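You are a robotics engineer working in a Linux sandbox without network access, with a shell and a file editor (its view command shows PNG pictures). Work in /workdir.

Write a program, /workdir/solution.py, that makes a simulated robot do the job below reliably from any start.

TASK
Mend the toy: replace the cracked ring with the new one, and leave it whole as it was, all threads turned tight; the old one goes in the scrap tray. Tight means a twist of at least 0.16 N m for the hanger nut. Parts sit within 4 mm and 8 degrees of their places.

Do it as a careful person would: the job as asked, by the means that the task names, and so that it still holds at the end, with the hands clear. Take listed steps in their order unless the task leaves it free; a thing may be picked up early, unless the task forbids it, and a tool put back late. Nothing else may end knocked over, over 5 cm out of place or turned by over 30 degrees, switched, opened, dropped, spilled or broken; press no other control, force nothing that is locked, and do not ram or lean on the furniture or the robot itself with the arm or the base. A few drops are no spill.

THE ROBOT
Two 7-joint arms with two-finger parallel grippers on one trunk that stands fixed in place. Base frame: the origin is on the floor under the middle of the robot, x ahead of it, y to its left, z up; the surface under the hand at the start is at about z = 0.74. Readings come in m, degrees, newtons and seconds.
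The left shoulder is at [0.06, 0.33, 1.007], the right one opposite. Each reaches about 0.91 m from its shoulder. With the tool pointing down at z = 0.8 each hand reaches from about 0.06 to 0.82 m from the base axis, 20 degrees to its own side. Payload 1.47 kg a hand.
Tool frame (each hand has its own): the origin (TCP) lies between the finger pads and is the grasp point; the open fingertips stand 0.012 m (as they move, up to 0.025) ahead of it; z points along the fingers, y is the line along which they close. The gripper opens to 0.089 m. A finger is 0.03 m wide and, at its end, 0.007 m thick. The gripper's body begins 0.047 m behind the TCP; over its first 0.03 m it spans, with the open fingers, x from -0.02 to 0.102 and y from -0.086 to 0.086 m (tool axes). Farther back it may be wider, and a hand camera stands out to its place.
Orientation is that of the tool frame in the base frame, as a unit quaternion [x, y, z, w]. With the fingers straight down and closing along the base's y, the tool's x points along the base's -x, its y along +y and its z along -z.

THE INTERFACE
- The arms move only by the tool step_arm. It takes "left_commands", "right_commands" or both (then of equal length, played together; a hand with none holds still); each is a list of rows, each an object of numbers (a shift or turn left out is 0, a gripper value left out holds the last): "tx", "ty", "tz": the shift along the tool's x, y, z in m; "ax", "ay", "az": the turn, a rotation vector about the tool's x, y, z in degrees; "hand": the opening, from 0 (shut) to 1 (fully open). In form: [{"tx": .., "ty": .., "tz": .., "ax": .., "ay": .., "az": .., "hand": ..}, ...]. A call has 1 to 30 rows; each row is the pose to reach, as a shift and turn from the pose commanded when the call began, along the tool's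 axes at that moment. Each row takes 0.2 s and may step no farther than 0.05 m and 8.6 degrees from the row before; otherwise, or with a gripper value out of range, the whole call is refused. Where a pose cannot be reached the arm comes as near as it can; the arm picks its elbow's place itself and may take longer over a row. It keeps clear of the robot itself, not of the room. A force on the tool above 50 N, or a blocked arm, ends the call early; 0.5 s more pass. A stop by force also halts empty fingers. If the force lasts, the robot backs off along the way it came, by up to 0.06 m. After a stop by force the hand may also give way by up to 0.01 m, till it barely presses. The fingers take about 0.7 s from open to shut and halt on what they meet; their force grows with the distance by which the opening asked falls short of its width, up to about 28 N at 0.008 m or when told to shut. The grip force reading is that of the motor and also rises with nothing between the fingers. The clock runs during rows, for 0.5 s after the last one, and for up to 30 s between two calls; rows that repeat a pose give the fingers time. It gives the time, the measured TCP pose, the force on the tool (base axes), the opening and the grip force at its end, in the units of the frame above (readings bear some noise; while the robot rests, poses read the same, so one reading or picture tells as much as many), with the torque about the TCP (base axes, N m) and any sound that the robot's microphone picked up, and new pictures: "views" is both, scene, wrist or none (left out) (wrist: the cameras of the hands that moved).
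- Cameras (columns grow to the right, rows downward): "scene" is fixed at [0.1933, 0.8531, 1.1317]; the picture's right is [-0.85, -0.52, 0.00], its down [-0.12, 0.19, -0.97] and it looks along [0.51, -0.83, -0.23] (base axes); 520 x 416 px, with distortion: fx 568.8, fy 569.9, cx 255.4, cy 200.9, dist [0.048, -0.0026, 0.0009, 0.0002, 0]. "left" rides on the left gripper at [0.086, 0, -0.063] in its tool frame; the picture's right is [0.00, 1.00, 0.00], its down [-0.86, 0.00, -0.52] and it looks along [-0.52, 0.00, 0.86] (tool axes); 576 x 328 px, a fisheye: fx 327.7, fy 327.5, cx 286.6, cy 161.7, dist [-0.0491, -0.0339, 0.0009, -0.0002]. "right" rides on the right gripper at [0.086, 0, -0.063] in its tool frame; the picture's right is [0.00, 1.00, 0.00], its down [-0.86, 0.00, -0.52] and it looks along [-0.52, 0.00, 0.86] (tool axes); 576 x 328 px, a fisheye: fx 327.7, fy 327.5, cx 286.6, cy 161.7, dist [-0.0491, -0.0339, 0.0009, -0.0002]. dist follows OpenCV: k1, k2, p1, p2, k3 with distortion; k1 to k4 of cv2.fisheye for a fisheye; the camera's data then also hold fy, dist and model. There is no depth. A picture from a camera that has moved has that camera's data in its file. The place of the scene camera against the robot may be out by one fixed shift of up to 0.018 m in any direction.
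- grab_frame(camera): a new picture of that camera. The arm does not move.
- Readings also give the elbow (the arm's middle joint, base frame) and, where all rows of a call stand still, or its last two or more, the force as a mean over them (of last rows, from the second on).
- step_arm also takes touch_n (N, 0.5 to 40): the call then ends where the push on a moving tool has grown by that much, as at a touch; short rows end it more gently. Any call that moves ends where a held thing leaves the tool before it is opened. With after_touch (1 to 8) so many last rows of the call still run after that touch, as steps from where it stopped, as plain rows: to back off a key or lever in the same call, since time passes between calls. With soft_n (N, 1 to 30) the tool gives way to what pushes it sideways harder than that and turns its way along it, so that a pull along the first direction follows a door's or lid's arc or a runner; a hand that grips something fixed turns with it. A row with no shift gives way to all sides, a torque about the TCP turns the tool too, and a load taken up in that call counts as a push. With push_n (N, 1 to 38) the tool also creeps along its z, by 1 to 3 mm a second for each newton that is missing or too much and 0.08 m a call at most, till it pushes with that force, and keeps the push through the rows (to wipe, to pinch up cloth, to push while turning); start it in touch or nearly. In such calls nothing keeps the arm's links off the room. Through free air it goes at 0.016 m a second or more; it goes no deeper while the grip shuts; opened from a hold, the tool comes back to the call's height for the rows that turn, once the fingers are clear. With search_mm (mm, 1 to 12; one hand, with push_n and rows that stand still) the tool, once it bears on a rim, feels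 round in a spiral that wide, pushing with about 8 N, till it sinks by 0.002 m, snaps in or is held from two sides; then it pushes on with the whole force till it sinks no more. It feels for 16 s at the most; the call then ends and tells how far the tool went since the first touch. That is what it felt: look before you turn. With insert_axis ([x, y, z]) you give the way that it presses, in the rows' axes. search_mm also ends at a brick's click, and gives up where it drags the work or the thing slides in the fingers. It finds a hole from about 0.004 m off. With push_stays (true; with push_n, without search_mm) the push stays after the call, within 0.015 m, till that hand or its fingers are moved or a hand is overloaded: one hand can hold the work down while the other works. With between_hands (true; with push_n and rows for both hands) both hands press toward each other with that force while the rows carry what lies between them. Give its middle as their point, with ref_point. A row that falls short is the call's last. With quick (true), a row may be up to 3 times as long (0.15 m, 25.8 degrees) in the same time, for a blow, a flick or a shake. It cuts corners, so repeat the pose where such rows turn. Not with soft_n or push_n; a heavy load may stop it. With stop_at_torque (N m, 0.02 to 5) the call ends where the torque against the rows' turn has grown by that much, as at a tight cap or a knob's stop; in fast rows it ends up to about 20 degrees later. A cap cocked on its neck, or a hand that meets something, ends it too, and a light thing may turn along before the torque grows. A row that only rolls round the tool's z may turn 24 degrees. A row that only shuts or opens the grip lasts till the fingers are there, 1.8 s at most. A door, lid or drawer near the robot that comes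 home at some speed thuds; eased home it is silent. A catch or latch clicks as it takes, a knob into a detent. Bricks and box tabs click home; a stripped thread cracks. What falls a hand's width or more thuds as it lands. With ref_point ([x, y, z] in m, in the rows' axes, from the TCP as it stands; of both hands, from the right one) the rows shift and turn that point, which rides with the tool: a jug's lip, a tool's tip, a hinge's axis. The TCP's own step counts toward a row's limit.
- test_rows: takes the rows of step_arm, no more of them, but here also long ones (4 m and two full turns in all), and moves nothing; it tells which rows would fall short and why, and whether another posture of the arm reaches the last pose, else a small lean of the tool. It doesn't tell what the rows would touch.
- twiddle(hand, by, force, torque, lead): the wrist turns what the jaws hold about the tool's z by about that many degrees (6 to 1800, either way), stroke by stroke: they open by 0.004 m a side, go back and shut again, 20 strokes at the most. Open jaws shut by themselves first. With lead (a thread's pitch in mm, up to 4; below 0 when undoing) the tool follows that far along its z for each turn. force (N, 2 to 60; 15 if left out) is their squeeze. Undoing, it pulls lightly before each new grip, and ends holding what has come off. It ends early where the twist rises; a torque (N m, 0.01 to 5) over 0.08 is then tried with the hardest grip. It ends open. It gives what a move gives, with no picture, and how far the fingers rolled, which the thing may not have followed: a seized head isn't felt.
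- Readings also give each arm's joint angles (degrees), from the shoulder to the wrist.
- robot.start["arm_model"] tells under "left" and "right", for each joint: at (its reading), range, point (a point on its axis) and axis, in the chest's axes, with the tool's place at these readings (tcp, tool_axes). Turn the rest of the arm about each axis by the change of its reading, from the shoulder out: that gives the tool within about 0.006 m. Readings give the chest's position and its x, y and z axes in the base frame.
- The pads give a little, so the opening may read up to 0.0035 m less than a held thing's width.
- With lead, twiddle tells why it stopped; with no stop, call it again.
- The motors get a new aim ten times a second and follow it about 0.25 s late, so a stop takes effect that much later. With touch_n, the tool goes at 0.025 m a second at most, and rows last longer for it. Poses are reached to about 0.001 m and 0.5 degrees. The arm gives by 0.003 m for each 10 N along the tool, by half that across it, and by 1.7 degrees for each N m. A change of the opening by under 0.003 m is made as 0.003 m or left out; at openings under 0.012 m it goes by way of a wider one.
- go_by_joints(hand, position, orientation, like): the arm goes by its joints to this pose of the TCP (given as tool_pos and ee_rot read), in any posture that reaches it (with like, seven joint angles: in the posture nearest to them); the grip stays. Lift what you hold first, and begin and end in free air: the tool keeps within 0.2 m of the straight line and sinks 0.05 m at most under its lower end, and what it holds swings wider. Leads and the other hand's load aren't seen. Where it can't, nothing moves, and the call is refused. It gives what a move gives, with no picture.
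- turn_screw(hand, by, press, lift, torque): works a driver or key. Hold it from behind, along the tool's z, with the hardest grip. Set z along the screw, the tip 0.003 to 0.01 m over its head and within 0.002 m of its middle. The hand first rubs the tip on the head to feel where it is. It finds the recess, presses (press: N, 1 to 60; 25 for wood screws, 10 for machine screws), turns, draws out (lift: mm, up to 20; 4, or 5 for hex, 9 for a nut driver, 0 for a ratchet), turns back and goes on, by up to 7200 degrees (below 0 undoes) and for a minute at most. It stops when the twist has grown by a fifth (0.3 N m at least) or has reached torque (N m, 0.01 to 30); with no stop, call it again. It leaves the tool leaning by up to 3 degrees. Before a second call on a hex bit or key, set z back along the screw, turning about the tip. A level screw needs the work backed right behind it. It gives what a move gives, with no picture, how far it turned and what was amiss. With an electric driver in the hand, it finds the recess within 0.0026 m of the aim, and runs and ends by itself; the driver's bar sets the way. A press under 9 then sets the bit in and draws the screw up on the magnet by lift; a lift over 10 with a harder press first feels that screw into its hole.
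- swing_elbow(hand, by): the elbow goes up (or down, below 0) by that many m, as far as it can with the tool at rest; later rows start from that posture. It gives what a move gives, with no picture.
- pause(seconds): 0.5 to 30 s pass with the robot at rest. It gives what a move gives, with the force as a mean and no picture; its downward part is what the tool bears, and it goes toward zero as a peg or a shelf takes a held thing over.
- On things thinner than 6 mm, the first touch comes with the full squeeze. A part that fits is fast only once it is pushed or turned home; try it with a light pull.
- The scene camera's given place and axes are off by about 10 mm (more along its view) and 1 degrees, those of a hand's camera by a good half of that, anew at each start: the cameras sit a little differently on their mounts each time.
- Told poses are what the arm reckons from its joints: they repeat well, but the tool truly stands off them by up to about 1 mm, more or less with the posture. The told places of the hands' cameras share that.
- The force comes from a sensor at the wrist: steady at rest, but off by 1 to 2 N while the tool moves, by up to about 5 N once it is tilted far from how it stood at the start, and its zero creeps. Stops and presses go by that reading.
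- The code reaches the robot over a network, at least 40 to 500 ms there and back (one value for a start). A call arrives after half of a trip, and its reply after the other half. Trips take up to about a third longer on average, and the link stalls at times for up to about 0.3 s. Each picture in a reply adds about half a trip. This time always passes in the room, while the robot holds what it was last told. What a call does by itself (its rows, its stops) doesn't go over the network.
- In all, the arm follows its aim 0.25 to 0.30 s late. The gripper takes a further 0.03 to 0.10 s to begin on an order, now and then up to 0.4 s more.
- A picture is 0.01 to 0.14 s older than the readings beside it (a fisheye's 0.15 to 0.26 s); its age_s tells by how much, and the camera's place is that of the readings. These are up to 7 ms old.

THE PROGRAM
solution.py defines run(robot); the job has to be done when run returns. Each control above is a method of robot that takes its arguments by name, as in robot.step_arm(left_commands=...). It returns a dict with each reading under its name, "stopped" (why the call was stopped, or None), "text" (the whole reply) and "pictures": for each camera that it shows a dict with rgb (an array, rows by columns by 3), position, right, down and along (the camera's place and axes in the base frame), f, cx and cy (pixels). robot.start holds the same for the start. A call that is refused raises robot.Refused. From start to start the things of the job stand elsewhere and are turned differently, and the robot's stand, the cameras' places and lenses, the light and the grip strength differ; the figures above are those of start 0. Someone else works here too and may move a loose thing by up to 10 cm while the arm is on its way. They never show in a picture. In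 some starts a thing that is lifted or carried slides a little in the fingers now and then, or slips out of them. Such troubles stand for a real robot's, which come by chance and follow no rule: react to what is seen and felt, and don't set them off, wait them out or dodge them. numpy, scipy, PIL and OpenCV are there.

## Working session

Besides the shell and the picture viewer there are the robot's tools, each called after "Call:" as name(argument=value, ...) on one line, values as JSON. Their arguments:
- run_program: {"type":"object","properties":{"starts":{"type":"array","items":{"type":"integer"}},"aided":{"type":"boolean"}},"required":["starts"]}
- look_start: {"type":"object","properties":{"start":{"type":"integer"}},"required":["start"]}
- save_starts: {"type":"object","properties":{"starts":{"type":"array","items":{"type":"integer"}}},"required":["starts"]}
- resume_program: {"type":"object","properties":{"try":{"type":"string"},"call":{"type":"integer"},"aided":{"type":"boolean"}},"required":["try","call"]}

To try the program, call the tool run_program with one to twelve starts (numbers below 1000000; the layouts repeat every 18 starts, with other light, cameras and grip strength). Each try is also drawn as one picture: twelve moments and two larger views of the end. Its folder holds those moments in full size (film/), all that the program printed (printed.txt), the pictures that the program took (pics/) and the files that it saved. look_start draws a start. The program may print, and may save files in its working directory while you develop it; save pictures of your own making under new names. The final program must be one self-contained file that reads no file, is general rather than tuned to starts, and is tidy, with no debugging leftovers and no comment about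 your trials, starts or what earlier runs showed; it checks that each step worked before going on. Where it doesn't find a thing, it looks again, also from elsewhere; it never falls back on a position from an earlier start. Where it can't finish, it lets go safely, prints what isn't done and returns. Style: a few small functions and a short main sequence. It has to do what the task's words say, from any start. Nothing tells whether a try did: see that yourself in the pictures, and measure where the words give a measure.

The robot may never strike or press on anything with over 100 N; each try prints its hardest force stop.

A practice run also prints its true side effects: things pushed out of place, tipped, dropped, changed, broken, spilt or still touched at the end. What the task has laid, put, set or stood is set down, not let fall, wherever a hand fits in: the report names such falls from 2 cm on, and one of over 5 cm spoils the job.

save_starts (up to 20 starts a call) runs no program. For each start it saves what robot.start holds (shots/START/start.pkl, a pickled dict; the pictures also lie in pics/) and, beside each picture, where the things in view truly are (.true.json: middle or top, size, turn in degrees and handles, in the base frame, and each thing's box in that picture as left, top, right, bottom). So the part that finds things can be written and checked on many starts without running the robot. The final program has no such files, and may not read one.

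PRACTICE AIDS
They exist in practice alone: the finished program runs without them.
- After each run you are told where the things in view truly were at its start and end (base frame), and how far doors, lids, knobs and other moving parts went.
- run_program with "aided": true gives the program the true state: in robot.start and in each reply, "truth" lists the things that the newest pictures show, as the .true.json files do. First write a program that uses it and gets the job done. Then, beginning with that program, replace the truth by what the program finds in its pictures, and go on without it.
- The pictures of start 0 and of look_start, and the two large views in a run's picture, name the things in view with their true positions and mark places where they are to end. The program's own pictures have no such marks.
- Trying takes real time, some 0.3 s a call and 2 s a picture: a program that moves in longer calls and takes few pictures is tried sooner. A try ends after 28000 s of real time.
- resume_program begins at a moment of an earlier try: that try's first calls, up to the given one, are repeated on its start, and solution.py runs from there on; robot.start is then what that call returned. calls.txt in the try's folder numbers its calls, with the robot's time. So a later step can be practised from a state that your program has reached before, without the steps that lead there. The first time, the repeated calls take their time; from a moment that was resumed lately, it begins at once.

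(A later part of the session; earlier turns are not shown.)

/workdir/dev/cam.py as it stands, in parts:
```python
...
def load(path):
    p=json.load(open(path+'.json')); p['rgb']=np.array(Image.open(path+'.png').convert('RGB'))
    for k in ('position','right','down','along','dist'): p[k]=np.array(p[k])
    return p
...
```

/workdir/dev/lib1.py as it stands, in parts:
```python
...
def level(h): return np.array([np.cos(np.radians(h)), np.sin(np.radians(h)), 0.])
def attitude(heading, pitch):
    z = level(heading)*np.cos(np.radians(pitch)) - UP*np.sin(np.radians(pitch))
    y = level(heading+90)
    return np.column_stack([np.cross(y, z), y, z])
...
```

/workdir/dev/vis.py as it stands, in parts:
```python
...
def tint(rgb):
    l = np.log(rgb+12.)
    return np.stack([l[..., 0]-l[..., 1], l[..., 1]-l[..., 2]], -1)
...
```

```bash
cd /workdir/dev && cat > kin.py <<'EOF'
import numpy as np, pickle
from scipy.optimize import least_squares
from scipy.spatial.transform import Rotation as Rot
from lib1 import attitude, level
M = pickle.load(open('../shots/0/start.pkl','rb'))['arm_model']
def fk(side, q):
    m = M[side]; p = np.array(m['tcp']); R = np.array(m['tool_axes']).T
    for i in range(6,-1,-1):
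        r = Rot.from_rotvec(np.array(m['axis'][i])*np.radians(q[i]-m['at'][i])).as_matrix()
        p = r@(p-m['point'][i])+m['point'][i]; R = r@R
    return p+[0,0,1.007], R
def ik(side, p, h, pitch, q0):
    def res(q):
        a, R = fk(side, q); return np.r_[(a-p)*1000, Rot.from_matrix(R.T@attitude(h,pitch)).as_rotvec(degrees=True), q[2]*0.01]
    r = least_squares(res, q0); return np.round(r.x).astype(int), round(float(np.abs(r.fun[:6]).max()),1)
if __name__=='__main__':
    for d in (0.6,0.80,0.83,0.85):
        for rho in (-12,-22,-40):
            out=[]
            for z in (0.8,0.965):
                q,e=ik('right', np.array([0.06,-0.33,z])+d*level(47), 47+rho, 46, [50,40,0,80,-60,20,-100]); out.append((q[3:].tolist(),e))
            print('R',d,rho,out)
    for d in (0.40,0.46,0.55,0.68,0.72):
        for rho in (-20,-45,-80):
            out=[]
            for z in (0.77,0.965):
                q,e=ik('left', np.array([0.06,0.33,z])+d*level(0), rho, 46, [0,10,0,120,70,35,70]); out.append((q[3:].tolist(),e))
            print('L',d,rho,out)
EOF
python3 kin.py; cat > t2.py <<'EOF'
from vis import *
import pickle, json
acc={}
for s in range(18):
    d=pickle.load(open(f'../shots/{s}/start.pkl','rb'))
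    for cam in ('left','right'):
        p=d['pictures'][cam]; t=tint(p['rgb'].astype(np.float32))
        w=(abs(t[...,0]-0.23)<0.15)&(abs(t[...,1]-0.48)<0.25); wood=np.median(t[w],0)
        acc.setdefault('wood',[]).append(wood)
        for th in json.load(open(f'../shots/{s}/pics/000_{cam}.true.json'))['things']:
            if 'box' not in th: continue
            l,tp,r,b=th['box']; u,v=(l+r)//2,(tp+b)//2
            if th['name'] in('toy spindle','cracked ring'): continue
            if th['name']=='ring': v-=5
            if cam=='right' and th['name'] not in('ring','scrap tray'): continue
            acc.setdefault(th['name'],[]).append(np.median(t[v-2:v+3,u-3:u+4].reshape(-1,2),0))
for k,v in acc.items(): print(k,len(v),np.round(np.percentile(v,[5,25,50,75,95],axis=0).T,2).tolist())
EOF
python3 t2.py
```

```text
R 0.6 -12 [([113, -130, 8, -43], 0.0), ([125, -56, 7, -118], 0.0)]
R 0.6 -22 [([116, -111, 16, -52], 0.0), ([123, -62, 17, -103], 0.0)]
R 0.6 -40 [([115, -87, 30, -58], 0.0), ([116, -60, 36, -88], 0.0)]
R 0.8 -12 [([71, -49, 9, -124], 0.0), ([74, -25, 21, -148], 0.0)]
R 0.8 -22 [([68, -56, 19, -109], 0.0), ([70, -36, 29, -130], 0.0)]
R 0.8 -40 [([58, -54, 37, -96], 0.0), ([56, -43, 48, -111], 0.0)]
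R 0.83 -12 [([59, -36, 13, -136], 0.0), ([61, -21, 27, -152], 0.0)]
R 0.83 -22 [([55, -46, 22, -119], 0.0), ([55, -31, 34, -135], 0.0)]
R 0.83 -40 [([36, -46, 44, -106], 0.0), ([22, -33, 59, -122], 0.0)]
R 0.85 -12 [([48, -28, 18, -144], 0.0), ([48, -18, 32, -155], 0.0)]
R 0.85 -22 [([41, -38, 27, -128], 0.0), ([40, -27, 40, -140], 0.0)]
R 0.85 -40 [([23, -1, 39, -120], 3.7), ([23, -2, 50, -128], 4.0)]
L 0.4 -20 [([153, 141, 26, 18], 0.0), ([162, 57, 16, 109], 0.0)]
L 0.4 -45 [([150, 100, 36, 30], 0.0), ([152, 58, 45, 80], 0.0)]
L 0.4 -80 [([136, 59, 53, 32], 0.0), ([133, 45, 73, 57], 0.0)]
L 0.46 -20 [([141, 138, 23, 23], 0.0), ([150, 65, 14, 102], 0.0)]
L 0.46 -45 [([139, 98, 35, 35], 0.0), ([142, 61, 42, 79], 0.0)]
L 0.46 -80 [([125, 58, 54, 37], 0.0), ([121, 46, 72, 59], 0.0)]
L 0.55 -20 [([123, 129, 18, 35], 0.0), ([133, 65, 14, 102], 0.0)]
L 0.55 -45 [([122, 91, 34, 46], 0.0), ([125, 60, 41, 82], 0.0)]
L 0.55 -80 [([105, 55, 57, 46], 0.0), ([102, 46, 73, 64], 0.0)]
L 0.68 -20 [([97, 102, 13, 64], 0.0), ([106, 52, 18, 115], 0.0)]
L 0.68 -45 [([94, 75, 34, 66], 0.0), ([95, 54, 43, 92], 0.0)]
L 0.68 -80 [([66, 49, 67, 62], 0.0), ([60, 45, 81, 76], 0.0)]
L 0.72 -20 [([88, 89, 13, 77], 0.0), ([96, 46, 20, 120], 0.0)]
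L 0.72 -45 [([83, 69, 35, 74], 0.0), ([83, 51, 45, 96], 0.0)]
L 0.72 -80 [([42, 46, 74, 70], 0.0), ([22, 38, 92, 88], 0.1)]
wood 36 [[0.18, 0.2, 0.22, 0.24, 0.27], [0.36, 0.4, 0.42, 0.43, 0.46]]
ring 36 [[-0.85, -0.81, -0.79, -0.76, -0.69], [0.5, 0.54, 0.58, 0.59, 0.62]]
pink salt lick 18 [[0.17, 0.21, 0.23, 0.28, 0.31], [0.11, 0.13, 0.17, 0.39, 0.95]]
yellow roller 18 [[0.2, 0.23, 0.26, 0.35, 0.39], [0.24, 0.38, 1.0, 1.09, 1.16]]
brown molasses lick 18 [[0.34, 0.38, 0.41, 0.45, 0.79], [0.08, 0.22, 0.25, 0.28, 0.38]]
hanger nut 18 [[0.51, 0.79, 0.91, 0.97, 1.03], [-0.0, 0.02, 0.05, 0.06, 0.09]]
scrap tray 16 [[-0.09, -0.06, -0.02, 0.0, 0.02], [-0.04, -0.02, 0.01, 0.02, 0.03]]
```

```bash
cd /workdir; ls; ls dev; cat dev/lib1.py; cat dev/vis.py
```

```text
dev
my
pics
runs
shots
solution.py
start0
cam.py
e1.py
e2.py
e3.py
e4.py
e5.py
e6.py
e7.py
e8.py
e9.py
kin.py
last.sh
lib0.py
lib1.py
t1.py
t2.py
vis.py
import numpy as np, cv2, pickle
from scipy.spatial.transform import Rotation as Rot
UP = np.array([0., 0., 1.])
def level(h): return np.array([np.cos(np.radians(h)), np.sin(np.radians(h)), 0.])
def attitude(heading, pitch):
    z = level(heading)*np.cos(np.radians(pitch)) - UP*np.sin(np.radians(pitch))
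    y = level(heading+90)
    return np.column_stack([np.cross(y, z), y, z])
LOG = []
class Hand:
    def __init__(s, robot, side):
        s.robot, s.side = robot, side
        s.heading, s.pitch = 0., 90.
        s.take(robot.start); s.cmd = s.pos.copy()
    def take(s, rep):
        s.rep = rep
        s.pos = np.array(rep[s.side+'_tool_pos']); s.axes = Rot.from_quat(rep[s.side+'_ee_rot']).as_matrix()
        return rep
    def move(s, p, heading=None, pitch=None, step=0.03, hand=None, hold=0, **kw):
        h0, p0 = s.heading, s.pitch
        h1 = h0 if heading is None else heading; p1 = p0 if pitch is None else pitch
        a = s.cmd.copy(); p = np.array(p, float)
        n = int(max(1, np.ceil(np.linalg.norm(p-a)/step), np.ceil(np.hypot(h1-h0, p1-p0)/7)))
        way = [(a+(p-a)*t, h0+(h1-h0)*t, p0+(p1-p0)*t) for t in list(np.arange(1, n+1)/n)+[1]*hold]
        for i in range(0, len(way), 24):
            R0 = attitude(s.heading, s.pitch); rows = []
            for q, h, pt in way[i:i+24]:
                v = np.r_[R0.T@(q-s.cmd), Rot.from_matrix(R0.T@attitude(h, pt)).as_rotvec(degrees=True)]
                rows.append(dict(zip(('tx','ty','tz','ax','ay','az'), map(float, v)), **({} if hand is None else {'hand': hand})))
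            rep = s.take(s.robot.step_arm(**{s.side+'_commands': rows}, **kw))
            s.cmd, s.heading, s.pitch = q, h, pt
            if rep['stopped']:
                print('   stopped', rep['stopped'][:90]); s.cmd = s.pos.copy(); break
        return rep
    def show(s, tag=''):
        L, h = s.rep, s.side
        print(tag, h[0], 't', L['time_s'], np.round(s.pos, 4), 'err', np.round((s.pos-s.cmd)*1000, 1), np.round(Rot.from_matrix(attitude(s.heading, s.pitch).T@s.axes).as_rotvec(degrees=True), 1), 'F', L[h+'_contact_force'], 'w', L[h+'_gripper_width'], np.round(L[h+'_joint angles']).astype(int))
    def snap(s, tag):
        s.take(s.robot.pause(seconds=0.5))
        r = s.robot.grab_frame(camera=s.side)
        LOG.append(dict(tag=tag, side=s.side, pic=r['pictures'][s.side], pos=s.pos, axes=s.axes, truth=r.get('truth'), width=s.rep[s.side+'_gripper_width']))
        pickle.dump(LOG, open('log.pkl', 'wb'))
        s.show(tag)
import numpy as np, cv2
from scipy.optimize import least_squares
from scipy.spatial.transform import Rotation as Rot
TABLE=0.74
def project(pic, P, mount=np.zeros(6)):
    d = (np.asarray(P, float) - pic['position']) @ np.array([pic['right'], pic['down'], pic['along']]).T
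    d = (d - mount[:3]) @ Rot.from_rotvec(mount[3:]).as_matrix()
    x, y, z = np.moveaxis(d, -1, 0); k = pic['dist']
    r = np.hypot(x, y) + 1e-12; t = np.arctan2(r, z)
    if pic['model'] == 'fisheye':
        s = t*np.polyval([k[3], k[2], k[1], k[0], 1], t*t)/r
    else:
        q = np.tan(np.minimum(t, 1.0)); s = q*np.polyval([k[4], k[1], k[0], 1], q*q)/r
    s = np.where(t < 1.15, s, 9/r)
    return np.stack([pic['f']*x*s+pic['cx'], pic['fy']*y*s+pic['cy']], -1)
def sample(img, uv):
    uv = np.asarray(uv, np.float32); flat = uv.reshape(-1, uv.shape[-2], 2)
    out = cv2.remap(img, flat[..., 0], flat[..., 1], cv2.INTER_LINEAR, borderMode=cv2.BORDER_CONSTANT, borderValue=(np.nan,)*3)
    return out.reshape(uv.shape[:-1]+img.shape[2:])
def lathe(profile, lobes=0, depth=0., n=48):
    a = np.arange(n)*2*np.pi/n
    return np.vstack([np.column_stack([(r-depth*(1-np.cos(lobes*a))/2)*np.cos(a), (r-depth*(1-np.cos(lobes*a))/2)*np.sin(a), a*0+z]) for r, z in profile])
def drum(r, z0, z1, c): return [(r-c, z0), (r, z0+c), (r, z1-c), (r-c, z1)]
def tint(rgb):
    l = np.log(rgb+12.)
    return np.stack([l[..., 0]-l[..., 1], l[..., 1]-l[..., 2]], -1)
def place(V, pose):
    return V @ Rot.from_euler('zxy', pose[3:]).as_matrix().T + pose[:3]
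def outline(pic, mount, V, pose, gap=3.):
    W = place(V, pose); uv = project(pic, W, mount)
    d = W - pic['position']; ax = d.mean(0); ax /= np.linalg.norm(ax)
    e1 = np.cross(ax, pic['down']); e1 /= np.linalg.norm(e1)
    flat = np.column_stack([d@e1, d@np.cross(ax, e1)])/(d@ax)[:, None]
    idx = cv2.convexHull(flat.astype(np.float32)*1000, returnPoints=False).ravel(); idx = np.r_[idx, idx[0]]
    run = np.r_[0, np.cumsum(np.minimum(np.linalg.norm(np.diff(uv[idx], axis=0), axis=1), 400))]
    at = np.arange(0, run[-1], gap)
    P = np.column_stack([np.interp(at, run, V[idx, k]) for k in range(3)])
    q = project(pic, place(P, pose), mount)
    t = np.roll(q, -1, 0)-np.roll(q, 1, 0); n = t[:, ::-1]*[1, -1]/(np.linalg.norm(t, axis=1)[:, None]+1e-9)
    if np.median(np.sum(n*(q-np.median(q, 0)), 1)) < 0: n = -n
    return P, q, n
```

```bash
cd /workdir; cat dev/t1.py; cat dev/kin.py; cat dev/cam.py; cat dev/last.sh; ls runs; ls shots/0 shots/0/pics
```

```text
from vis import *
import pickle
from PIL import Image
def edges(pic, mount, pieces, pose, reach):
    img = cv2.GaussianBlur(pic['rgb'].astype(np.float32), (0,0), 0.7)
    outs = [outline(pic, mount, V, pose) for V, c in pieces]
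    res = []
    for i, ((V, col), (P, q, n)) in enumerate(zip(pieces, outs)):
        if col is None: continue
        keep = (q[:,0]>4)&(q[:,0]<571)&(q[:,1]>4)&(q[:,1]<323)
        for j, o in enumerate(outs):
            if j != i:
                poly = o[1].astype(np.float32)
                keep &= np.array([cv2.pointPolygonTest(poly, (float(a), float(b)), True) < -1.0 for a, b in q])
        if keep.sum() < 3: continue
        P, q, n = P[keep], q[keep], n[keep]
        s = np.arange(-reach-3, reach+3.01, 0.5)
        prof = np.mean([sample(img, q[:,None]+s[:,None]*n[:,None]+k*(n[:,::-1]*[1,-1])[:,None]) for k in (-1,0,1)], 0)
        like = np.exp(-0.5*np.sum(((tint(prof)-col[:2])/col[2:])**2, -1))
        grad = np.linalg.norm(prof[:,7:-5]-prof[:,5:-7], axis=-1)
        score = np.nan_to_num(grad*np.maximum(like[:,2:-10]-like[:,10:-2], 0)*like[:,2:-10]**0.5)
        grad = np.nan_to_num(grad)
        k = score.argmax(1); r = np.arange(len(k)); good = score[r,k] > 1.5
        for _ in range(2):
            k = np.clip(k, 1, grad.shape[1]-2)
            k = k-1+np.argmax([grad[r,k-1], grad[r,k], grad[r,k+1]], 0)
        k = np.clip(k, 1, grad.shape[1]-2)
        a, b, c = grad[r,k-1], grad[r,k], grad[r,k+1]
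        good &= (b>=a)&(b>=c)
        off = s[6+k]+0.25*(a-c)/(a-2*b+c-1e-6)
        res.append((i, P[good], (q+off[:,None]*n)[good], n[good], keep.sum()))
    return res
RED=np.array([1.15,-0.05,0.4,0.35]); PINK=np.array([0.17,0.03,0.2,0.17]); BROWN=np.array([0.48,0.38,0.17,0.25]); YEL=np.array([0.18,1.4,0.2,0.5]); PALE=np.array([-0.4,0.22,0.22,0.25]); GREEN=np.array([-0.9,0.55,0.4,0.35])
TOY=[(lathe([(0.047,0),(0.048,0.001),(0.048,0.004),(0.046,0.006)]),RED),(lathe([(0.024,0.006),(0.024,0.03)]),RED),
 (lathe(drum(0.0275,0.030,0.056,0.002),8,0.003),None),(lathe(drum(0.028,0.056,0.098,0.002)),PINK),(lathe(drum(0.0275,0.098,0.124,0.002),8,0.003),None),
 (lathe(drum(0.028,0.124,0.166,0.002)),BROWN),(lathe([(0.022,0.166),(0.022,0.183),(0.012,0.213)]),None)]
def calib(pics, xy, fix=False):
    x = np.r_[np.zeros(6), xy]; x0 = x.copy()
    sig = np.r_[[0.005]*3, [0.01]*3, [0.0003 if fix else 0.02]*2]
    pose = lambda x: np.r_[x[6:], TABLE, 0,0,0]
    for reach in (20, 12, 6, 3, 3):
        obs = [(p, e) for p in pics for e in edges(p, x[:6], TOY, pose(x), reach)]
        def res(x): return np.concatenate([np.sum((project(p, place(e[1], pose(x)), x[:6])-e[2])*e[3], 1) for p, e in obs])
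        r = least_squares(lambda x: np.r_[res(x), (x-x0)/sig], x, loss='soft_l1', f_scale=reach/6, x_scale=sig); x = r.x
    return x, obs, res(x)
if __name__=='__main__':
  tiles=[]
  for s in (11,2):
    A=pickle.load(open(f'../runs/007_start{s}/log.pkl','rb'))
    c=[t for t in A[0]['truth'] if t['name']=='toy spindle'][0]['centre']
    for side,sel in (('left',[0,1,2,3]),('left',[0,1,2,3,4,5,6]),('left',[0,2,4]),('left',[4,5,6]),('right',[7,8,9])):
        x,obs,r=calib([A[i]['pic'] for i in sel], np.array(c[:2])+(0.004 if side=='left' else 0), side=='right')
        print(s,sel,np.round(x[:3]*1000,1),np.round(np.degrees(x[3:6]),2),'xy err',np.round((x[6:]-c[:2])*1000,2),'med',np.round(np.median(abs(r)),2),len(r))
        if len(sel)==7:
            i=0;by={}
            for p,e in obs: by.setdefault(e[0],[]).append((round(float(np.median(r[i:i+len(e[1])])),1) if len(e[1]) else None,len(e[1]),int(e[4])));i+=len(e[1])
            for k in by: print('   ',k,by[k])
            for k in (0,5):
                p=A[k]['pic'];im=cv2.resize(p['rgb'],None,fx=3,fy=3,interpolation=cv2.INTER_CUBIC)
                for V,col in TOY:
                    for q in outline(p,x[:6],V,np.r_[x[6:],TABLE,0,0,0],4)[1]: cv2.circle(im,tuple(np.round(q*3+1).astype(int)),1,(0,0,255),-1)
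                for pp,e in obs:
                    if pp is p:
                        for q in e[2]: cv2.circle(im,tuple(np.round(q*3+1).astype(int)),1,(0,255,0),-1)
                u=int(project(p,np.r_[x[6:],0.8])[0]*3);tiles.append(im[:,u-220:u+220])
  Image.fromarray(np.hstack(tiles)).save('../my/z.png')
import numpy as np, pickle
from scipy.optimize import least_squares
from scipy.spatial.transform import Rotation as Rot
from lib1 import attitude, level
M = pickle.load(open('../shots/0/start.pkl','rb'))['arm_model']
def fk(side, q):
    m = M[side]; p = np.array(m['tcp']); R = np.array(m['tool_axes']).T
    for i in range(6,-1,-1):
        r = Rot.from_rotvec(np.array(m['axis'][i])*np.radians(q[i]-m['at'][i])).as_matrix()
        p = r@(p-m['point'][i])+m['point'][i]; R = r@R
    return p+[0,0,1.007], R
def ik(side, p, h, pitch, q0):
    def res(q):
        a, R = fk(side, q); return np.r_[(a-p)*1000, Rot.from_matrix(R.T@attitude(h,pitch)).as_rotvec(degrees=True), q[2]*0.01]
    r = least_squares(res, q0); return np.round(r.x).astype(int), round(float(np.abs(r.fun[:6]).max()),1)
if __name__=='__main__':
    for d in (0.6,0.80,0.83,0.85):
        for rho in (-12,-22,-40):
            out=[]
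            for z in (0.8,0.965):
                q,e=ik('right', np.array([0.06,-0.33,z])+d*level(47), 47+rho, 46, [50,40,0,80,-60,20,-100]); out.append((q[3:].tolist(),e))
            print('R',d,rho,out)
    for d in (0.40,0.46,0.55,0.68,0.72):
        for rho in (-20,-45,-80):
            out=[]
            for z in (0.77,0.965):
                q,e=ik('left', np.array([0.06,0.33,z])+d*level(0), rho, 46, [0,10,0,120,70,35,70]); out.append((q[3:].tolist(),e))
            print('L',d,rho,out)
import numpy as np, cv2, json, pickle
from PIL import Image
def project(pic, P):
    P=np.asarray(P,float); d=P-np.asarray(pic['position'])
    x,y,z=(d@np.asarray(pic[k]) for k in ('right','down','along'))
    k=pic['dist']
    if pic['model']=='fisheye':
        r=np.hypot(x,y)+1e-12; t=np.arctan2(r,z); t2=t*t
        s=t*(1+t2*(k[0]+t2*(k[1]+t2*(k[2]+t2*k[3]))))/r
        u,v=x*s,y*s
        u=np.where(t<1.25,u,99)
    else:
        x,y=x/z,y/z; r2=x*x+y*y; s=1+r2*(k[0]+r2*(k[1]+r2*k[4]))
        u=x*s+2*k[2]*x*y+k[3]*(r2+2*x*x); v=y*s+k[2]*(r2+2*y*y)+2*k[3]*x*y
        u=np.where(z>0,u,99)
    return np.stack([pic['f']*u+pic['cx'],pic['fy']*v+pic['cy']],-1)
def load(path):
    p=json.load(open(path+'.json')); p['rgb']=np.array(Image.open(path+'.png').convert('RGB'))
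    for k in ('position','right','down','along','dist'): p[k]=np.array(p[k])
    return p
def ortho(pic,z=0.74,res=0.004,x0=1.1,x1=0.2,y0=0.8,y1=-0.5):
    X,Y=np.meshgrid(np.arange(x0,x1,-res),np.arange(y0,y1,-res),indexing='ij')
    uv=project(pic,np.stack([X,Y,X*0+z],-1)).astype(np.float32)
    return cv2.remap(pic['rgb'],uv[...,0],uv[...,1],cv2.INTER_LINEAR)
#!/bin/bash
cd /workdir/runs; d=$(ls -d */ | sort -n | tail -1); echo $d; grep -v "^right_\|^chest\|^left_" $d/printed.txt | cut -c1-${1:-200}
002_start0
003_start17
004_start7
005_start17
006_start17
007_start11
007_start12
007_start2
007_start3
008_start17
009_start17
010_start17
shots/0:
pics
start.pkl

shots/0/pics:
000_left.json
000_left.png
000_left.true.json
000_right.json
000_right.png
000_right.true.json
000_scene.json
000_scene.png
000_scene.true.json
```

```bash
cd /workdir; for i in 5 6 7 8 9; do echo "#### e$i"; cat dev/e$i.py; done
```

```text
#### e5
def hv(hd): return np.array([np.cos(np.radians(hd)), np.sin(np.radians(hd)), 0])
def run(robot):
    b = Bot(robot)
    b.show('right')
    c = np.array([0.524, 0.247, 0])
    p, R = b.pose('right')
    b.move('right', p+[0,0,0.015], R, step=0.005)
    b.move('right', p+[0,0,0.03]-0.1*hv(35), R)
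    b.move('right', [0.40, 0.0, 0.95], attitude(20, 60)); b.show('right')
    p, R = b.pose('left')
    b.move('left', [0.62, 0.5, 0.98], R); b.move('left', [0.62, 0.5, 0.79], R)
    b.move('left', [0.62, 0.5, 0.75], R, step=0.004, touch_n=2); b.show('left', 'nut down')
    b.grip('left', 0.8); b.move('left', [0.62, 0.5, 0.85], R, views='wrist')
    b.move('left', [0.55, 0.45, 1.0], attitude(-60, 90)); b.show('left')
    hd = -55; R = attitude(hd, 46); f = hv(hd)
    b.move('left', c-0.10*f+[0,0,1.0], R, views='both'); b.show('left')
    b.move('left', c-0.10*f+[0,0,0.90], R, views='both', hand=0.85); b.show('left')
    g = c-0.003*f+[0,0,0.864+0.034]
    b.move('left', g, R, step=0.015, touch_n=3, views='both'); b.show('left')
    b.grip('left', 0., views='both'); b.show('left', 'grip'); b.tell('toy spindle', 'brown molasses lick')
    b.move('left', g+[0,0,0.075], R, step=0.006, views='both'); b.show('left', 'lifted'); b.tell('toy spindle', 'brown molasses lick')
    side = np.cross(UP, f)
    for d, name in ((f, 'f'), (-f, '-f'), (side, 's'), (-side, '-s')):
        for off in (0.001, 0.002, 0.003, 0.004):
            b.move('left', g+off*d+[0,0,0.060], R); b.move('left', g+off*d+[0,0,0.060], R)
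            r = b.move('left', g+off*d+[0,0,0.035], R, step=0.002, touch_n=2.5)
            print(name, off, np.round((b.pose('left')[0]-g)*1000, 1), r['left_contact_force'], r['left_torque'])
            b.move('left', g+off*d+[0,0,0.062], R, step=0.005)
            if r['stopped']: break
        b.note(robot.step_arm(left_commands=[{}], views='scene')); b.tell('toy spindle')
#### e6
def run(robot):
    T = {t['name']: t for t in robot.start['truth']}
    L, R = Hand(robot, 'left'), Hand(robot, 'right')
    c = np.array(T['toy spindle']['centre']); c[2] = 0
    g = np.array(T['ring']['centre']); g[2] = 0
    R.move([0.40, -0.25, 1.08])
    az = np.degrees(np.arctan2(c[1]-0.33, c[0]-0.06))
    for k in range(4):
        L.move(c+[0,0,1.01], az+40+90*k, 90); L.snap('top')
    h = az+310
    L.move(c-0.12*level(h)+[0,0,1.0], h, 46)
    L.move(c-0.12*level(h)+[0,0,0.90], h, 46); L.snap('side')
    L.move(c-0.09*level(h)+0.04*level(h+90)+[0,0,0.86], h, 46); L.snap('side')
    L.move(c-0.09*level(h)-0.04*level(h+90)+[0,0,0.86], h, 46); L.snap('side')
    P = c-0.12*level(h)+[0,0,0.95]
    L.move(P); L.show('x')
    rng = np.random.default_rng(0)
    for k in range(6):
        L.move(P+rng.normal(0, 0.001, 3)); L.show('small')
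    L.move(P+[0,0,0.06]); L.move([0.5, 0.45, 1.05], 310, 90)
    az = np.degrees(np.arctan2(c[1]+0.33, c[0]-0.06)); h = az-15
    R.move(c-0.2*level(h)+[0,0,1.03], h-10, 70); R.snap('far')
    R.move(c-0.12*level(h)+[0,0,0.90], h, 46); R.snap('side')
    R.move(c-0.09*level(h)+[0,0,0.83], h, 46); R.snap('side')
    R.move(c-0.15*level(h)+[0,0,1.03], h-10, 70)
    R.move(g-0.08*level(-10)+[0,0,1.0], -10, 80); R.snap('ring')
#### e7
def tell(robot, *names):
    T = {t['name']: t for t in robot.grab_frame(camera='scene')['truth']}
    print('      ', [(n[:5], T[n]['centre'], T[n]['yaw'], T[n]['tilt']) for n in names if n in T])
def joints(H, p, h, pitch, like):
    r = H.take(H.robot.go_by_joints(hand=H.side, position=list(map(float, p)), orientation=list(map(float, Rot.from_matrix(attitude(h, pitch)).as_quat())), like=like))
    H.cmd, H.heading, H.pitch = np.array(p, float), h, pitch; H.show('joints')
def run(robot):
    T = {t['name']: t for t in robot.start['truth']}
    L, R = Hand(robot, 'left'), Hand(robot, 'right')
    c = np.array(T['toy spindle']['centre']); c[2] = 0
    joints(R, [0.45, -0.2, 1.05], -10, 90, [18, 0, 0, 100, 0, 75, -150])
    joints(L, [0.5, 0.3, 1.1], -50, 90, [5, 0, 0, 100, 0, 75, 130])
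    print(robot.test_rows(right_commands=[{'tx': -0.1}, {'tx': -0.5}]))
    h = 35; f = level(h)
    R.move(c-0.10*f+[0,0,0.95], h, 46); R.move(c-0.10*f+[0,0,0.80], hand=0.72)
    R.move(c-0.022*f+[0,0,0.79], step=0.015); R.move(c-0.022*f+[0,0,0.76], step=0.004, touch_n=3); R.show('touch')
    try:
        r = R.take(robot.step_arm(right_commands=[{}]*15, push_n=20, push_stays=True, insert_axis=list(map(float, attitude(h, 46).T@-UP)))); R.show('push'); print(r['stopped'], r['text'].split('chest axes')[1][55:])
    except robot.Refused as e: print('refused', e)
    L.move(c+[0,0,1.0]); L.move(c+[0,0,0.9325], hand=0.8, step=0.02); print(L.rep['right_contact_force'])
    for k in range(3):
        r = L.take(robot.twiddle(hand='left', by=-900, force=20, torque=0.8, lead=-1.5)); print(r['stopped'], r['fingers rolled'], r['strokes'], r['right_contact_force']); L.show()
        tell(robot, 'toy spindle', 'hanger nut')
        if r['left_gripper_force'] > 5: break
#### e8
def tell(robot, *names):
    T = {t['name']: t for t in robot.grab_frame(camera='scene')['truth']}
    print('      ', [(n[:5], T[n]['centre'], T[n]['yaw'], T[n]['tilt']) for n in names if n in T])
def run(robot):
    L = Hand(robot, 'left')
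    L.heading = np.degrees(np.arctan2(-L.axes[1,0], -L.axes[0,0]))
    c = L.pos*[1,1,0]
    L.move(c+[0,0,0.965], step=0.01); L.show()
    for off in (0.005, 0.003, 0.002, 0.001, 0):
        L.move(c+[off,0,0.955]); L.move(c+[off,0,0.925], step=0.0015, touch_n=3); L.show(f'touch {off}')
        if off: L.move(L.pos+[0,0,0.01], step=0.005)
    tell(robot, 'toy spindle', 'hanger nut')
    for k in range(4):
        r = L.take(robot.twiddle(hand='left', by=720, force=20, torque=0.25, lead=1.75)); print(r['stopped'], r['fingers rolled'], r['strokes'], r['right_contact_force'], r['left_torque']); L.show()
        tell(robot, 'toy spindle', 'hanger nut')
        if r['stopped']: break
    L.heading = np.degrees(np.arctan2(-L.axes[1,0], -L.axes[0,0])); L.cmd = L.pos.copy()
    L.move(L.cmd, hand=0., hold=3); L.show()
    for k in range(5):
        r = L.move(L.cmd, L.heading-2, hold=2); print(r['left_torque'])
    tell(robot, 'toy spindle', 'hanger nut')
#### e9
def tell(robot, *names):
    T = {t['name']: t for t in robot.grab_frame(camera='scene')['truth']}
    print('      ', [(n[:5], T[n]['centre'], T[n]['yaw'], T[n]['tilt']) for n in names if n in T])
def run(robot):
    L = Hand(robot, 'left')
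    L.heading = np.degrees(np.arctan2(-L.axes[1,0], -L.axes[0,0]))
    c = L.pos*[1,1,0]
    L.move(c+[0,0,0.965], step=0.01)
    for off in ([0.001,0,0], [0,0.002,0], [-0.002,-0.002,0], [0.0025,-0.001,0]):
        L.move(c+off+[0,0,0.955]); L.move(c+off+[0,0,0.925], step=0.0015, touch_n=3); L.show(f'touch {off}')
        r = L.take(robot.step_arm(left_commands=[{}]*5, push_n=8, search_mm=4)); L.show('search'); print(r['stopped'], '|', r['text'].split('chest axes')[1].split('\n',1)[1:], r['right_contact_force'])
        tell(robot, 'toy spindle', 'hanger nut')
        L.cmd = L.pos.copy()
        L.move(L.pos*[1,1,0]+[0,0,0.96], step=0.003); L.show('lifted')
```

```bash
cd /workdir; cat shots/0/pics/000_scene.true.json | head -c 3500; echo; cat shots/0/pics/000_left.json; python3 -c "
import pickle
s=pickle.load(open('shots/0/start.pkl','rb')); print(s.keys()); print(s['arm_model']['left'])"; nproc; free -g
```

```text
{"time_s": 0.0, "things": [{"name": "toy spindle", "centre": [0.585, 0.223, 0.829], "size": [0.096, 0.096, 0.178], "yaw": -107.0, "tilt": 0, "foot_top_z": [0.74, 0.918], "box": [207, 329, 275, 364]}, {"name": "ring", "centre": [0.511, 0.005, 0.753], "size": [0.055, 0.055, 0.026], "yaw": -67.0, "tilt": 0, "foot_top_z": [0.74, 0.766], "box": [331, 287, 365, 313]}, {"name": "pink salt lick", "centre": [0.585, 0.223, 0.817], "size": [0.056, 0.056, 0.042], "yaw": -107.0, "tilt": 0, "foot_top_z": [0.796, 0.838], "box": [221, 281, 261, 319]}, {"name": "yellow roller", "centre": [0.585, 0.223, 0.851], "size": [0.055, 0.055, 0.026], "yaw": -107.0, "tilt": 0, "foot_top_z": [0.838, 0.864], "box": [221, 266, 261, 289]}, {"name": "brown molasses lick", "centre": [0.585, 0.223, 0.885], "size": [0.056, 0.056, 0.042], "yaw": -107.0, "tilt": 0, "foot_top_z": [0.864, 0.906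], "box": [221, 233, 262, 272]}, {"name": "hanger nut", "centre": [0.585, 0.223, 0.93], "size": [0.044, 0.044, 0.046], "yaw": -107.0, "tilt": 0, "foot_top_z": [0.906, 0.953], "box": [225, 202, 258, 240]}, {"name": "cracked ring", "centre": [0.585, 0.223, 0.783], "size": [0.055, 0.055, 0.026], "yaw": -107.0, "tilt": 0, "foot_top_z": [0.77, 0.796], "box": [221, 312, 261, 336]}, {"name": "toy scrap", "top": [0.625, -0.1, 0.744], "size": [0.124, 0.104], "yaw": -90.0}, {"name": "scrap tray", "centre": [0.625, -0.1, 0.755], "size": [0.13, 0.11, 0.03], "yaw": -90.0, "tilt": 0, "foot_top_z": [0.74, 0.77], "box": [274, 247, 351, 290]}]}
{"position": [0.2971, 0.2599, 1.1686], "right": [0.0012, 1.0, 0.0003], "down": [0.8554, -0.0012, 0.5181], "along": [0.5181, -0.0004, -0.8554], "f": 327.7, "cx": 286.6, "cy": 161.7, "fy": 327.5, "dist": [-0.0491, -0.0339, 0.0009, -0.0002], "model": "fisheye", "age_s": 0.179}dict_keys(['stopped', 'text', 'time_s', 'left_tool_pos', 'left_ee_rot', 'left_contact_force', 'left_torque', 'left_gripper_width', 'left_gripper_force', 'left_joint angles', 'left_elbow', 'right_tool_pos', 'right_ee_rot', 'right_contact_force', 'right_torque', 'right_gripper_width', 'right_gripper_force', 'right_joint angles', 'right_elbow', 'chest position', 'chest axes', 'pictures', 'arm_model'])
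{'at': [73.13, -41.26, -39.28, 119.07, -24.8, 94.64, -140.59], 'range': [[-175.0, 175.0], [-116.0, 118.0], [-175.0, 175.0], [-3.0, 181.0], [-175.0, 175.0], [-95.0, 178.0], [-175.0, 175.0]], 'point': [[0.06, 0.33, 0.0], [0.06, 0.33, 0.0], [0.0039, 0.5149, 0.2203], [0.0446, 0.4953, 0.2471], [0.3246, 0.3073, 0.3449], [0.3246, 0.3073, 0.3449], [0.3834, 0.2591, 0.2479]], 'axis': [[0.0, 0.0, -1.0], [0.957, 0.2902, 0.0], [0.1914, -0.6311, -0.7517], [0.6026, 0.6801, -0.4175], [-0.7701, 0.6327, -0.0809], [0.6348, 0.7727, 0.0006], [-0.0005, -0.0004, 1.0]], 'slides': [False, False, False, False, False, False, False], 'tcp': [0.3834, 0.2592, 0.0981], 'tool_axes': [[-1.0, -0.0002, -0.0005], [-0.0002, 1.0, 0.0004], [0.0005, 0.0004, -1.0]]}
2
               total        used        free      shared  buff/cache   available
Mem:               3           0           3           0           0           3
Swap:              0           0           0
```

View /workdir/start0/pics/000_scene.png

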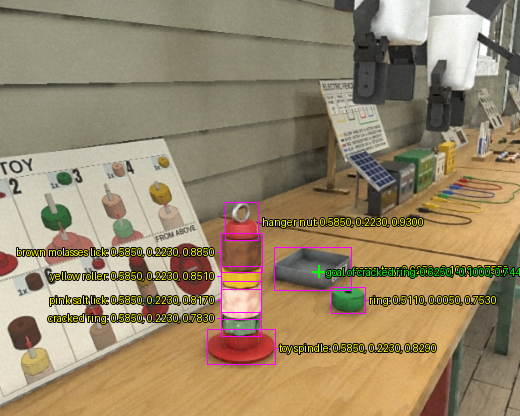

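```bash
cd /workdir; ls my; python3 - <<'E'
from PIL import Image
import numpy as np
rows=[]
for s in (0,4,12,15,17,6):
    ims=[Image.open(f'shots/{s}/pics/000_{c}.png').convert('RGB') for c in ('scene','left','right')]
    ims[0]=ims[0].resize((410,328))
    rows.append(np.hstack([np.array(i) for i in ims]))
Image.fromarray(np.vstack(rows)).save('my/starts6.png')
E
```

```text
m_left0.png
m_left1.png
m_right0.png
m_right1.png
m_scene0.png
m_scene1.png
z.png
```

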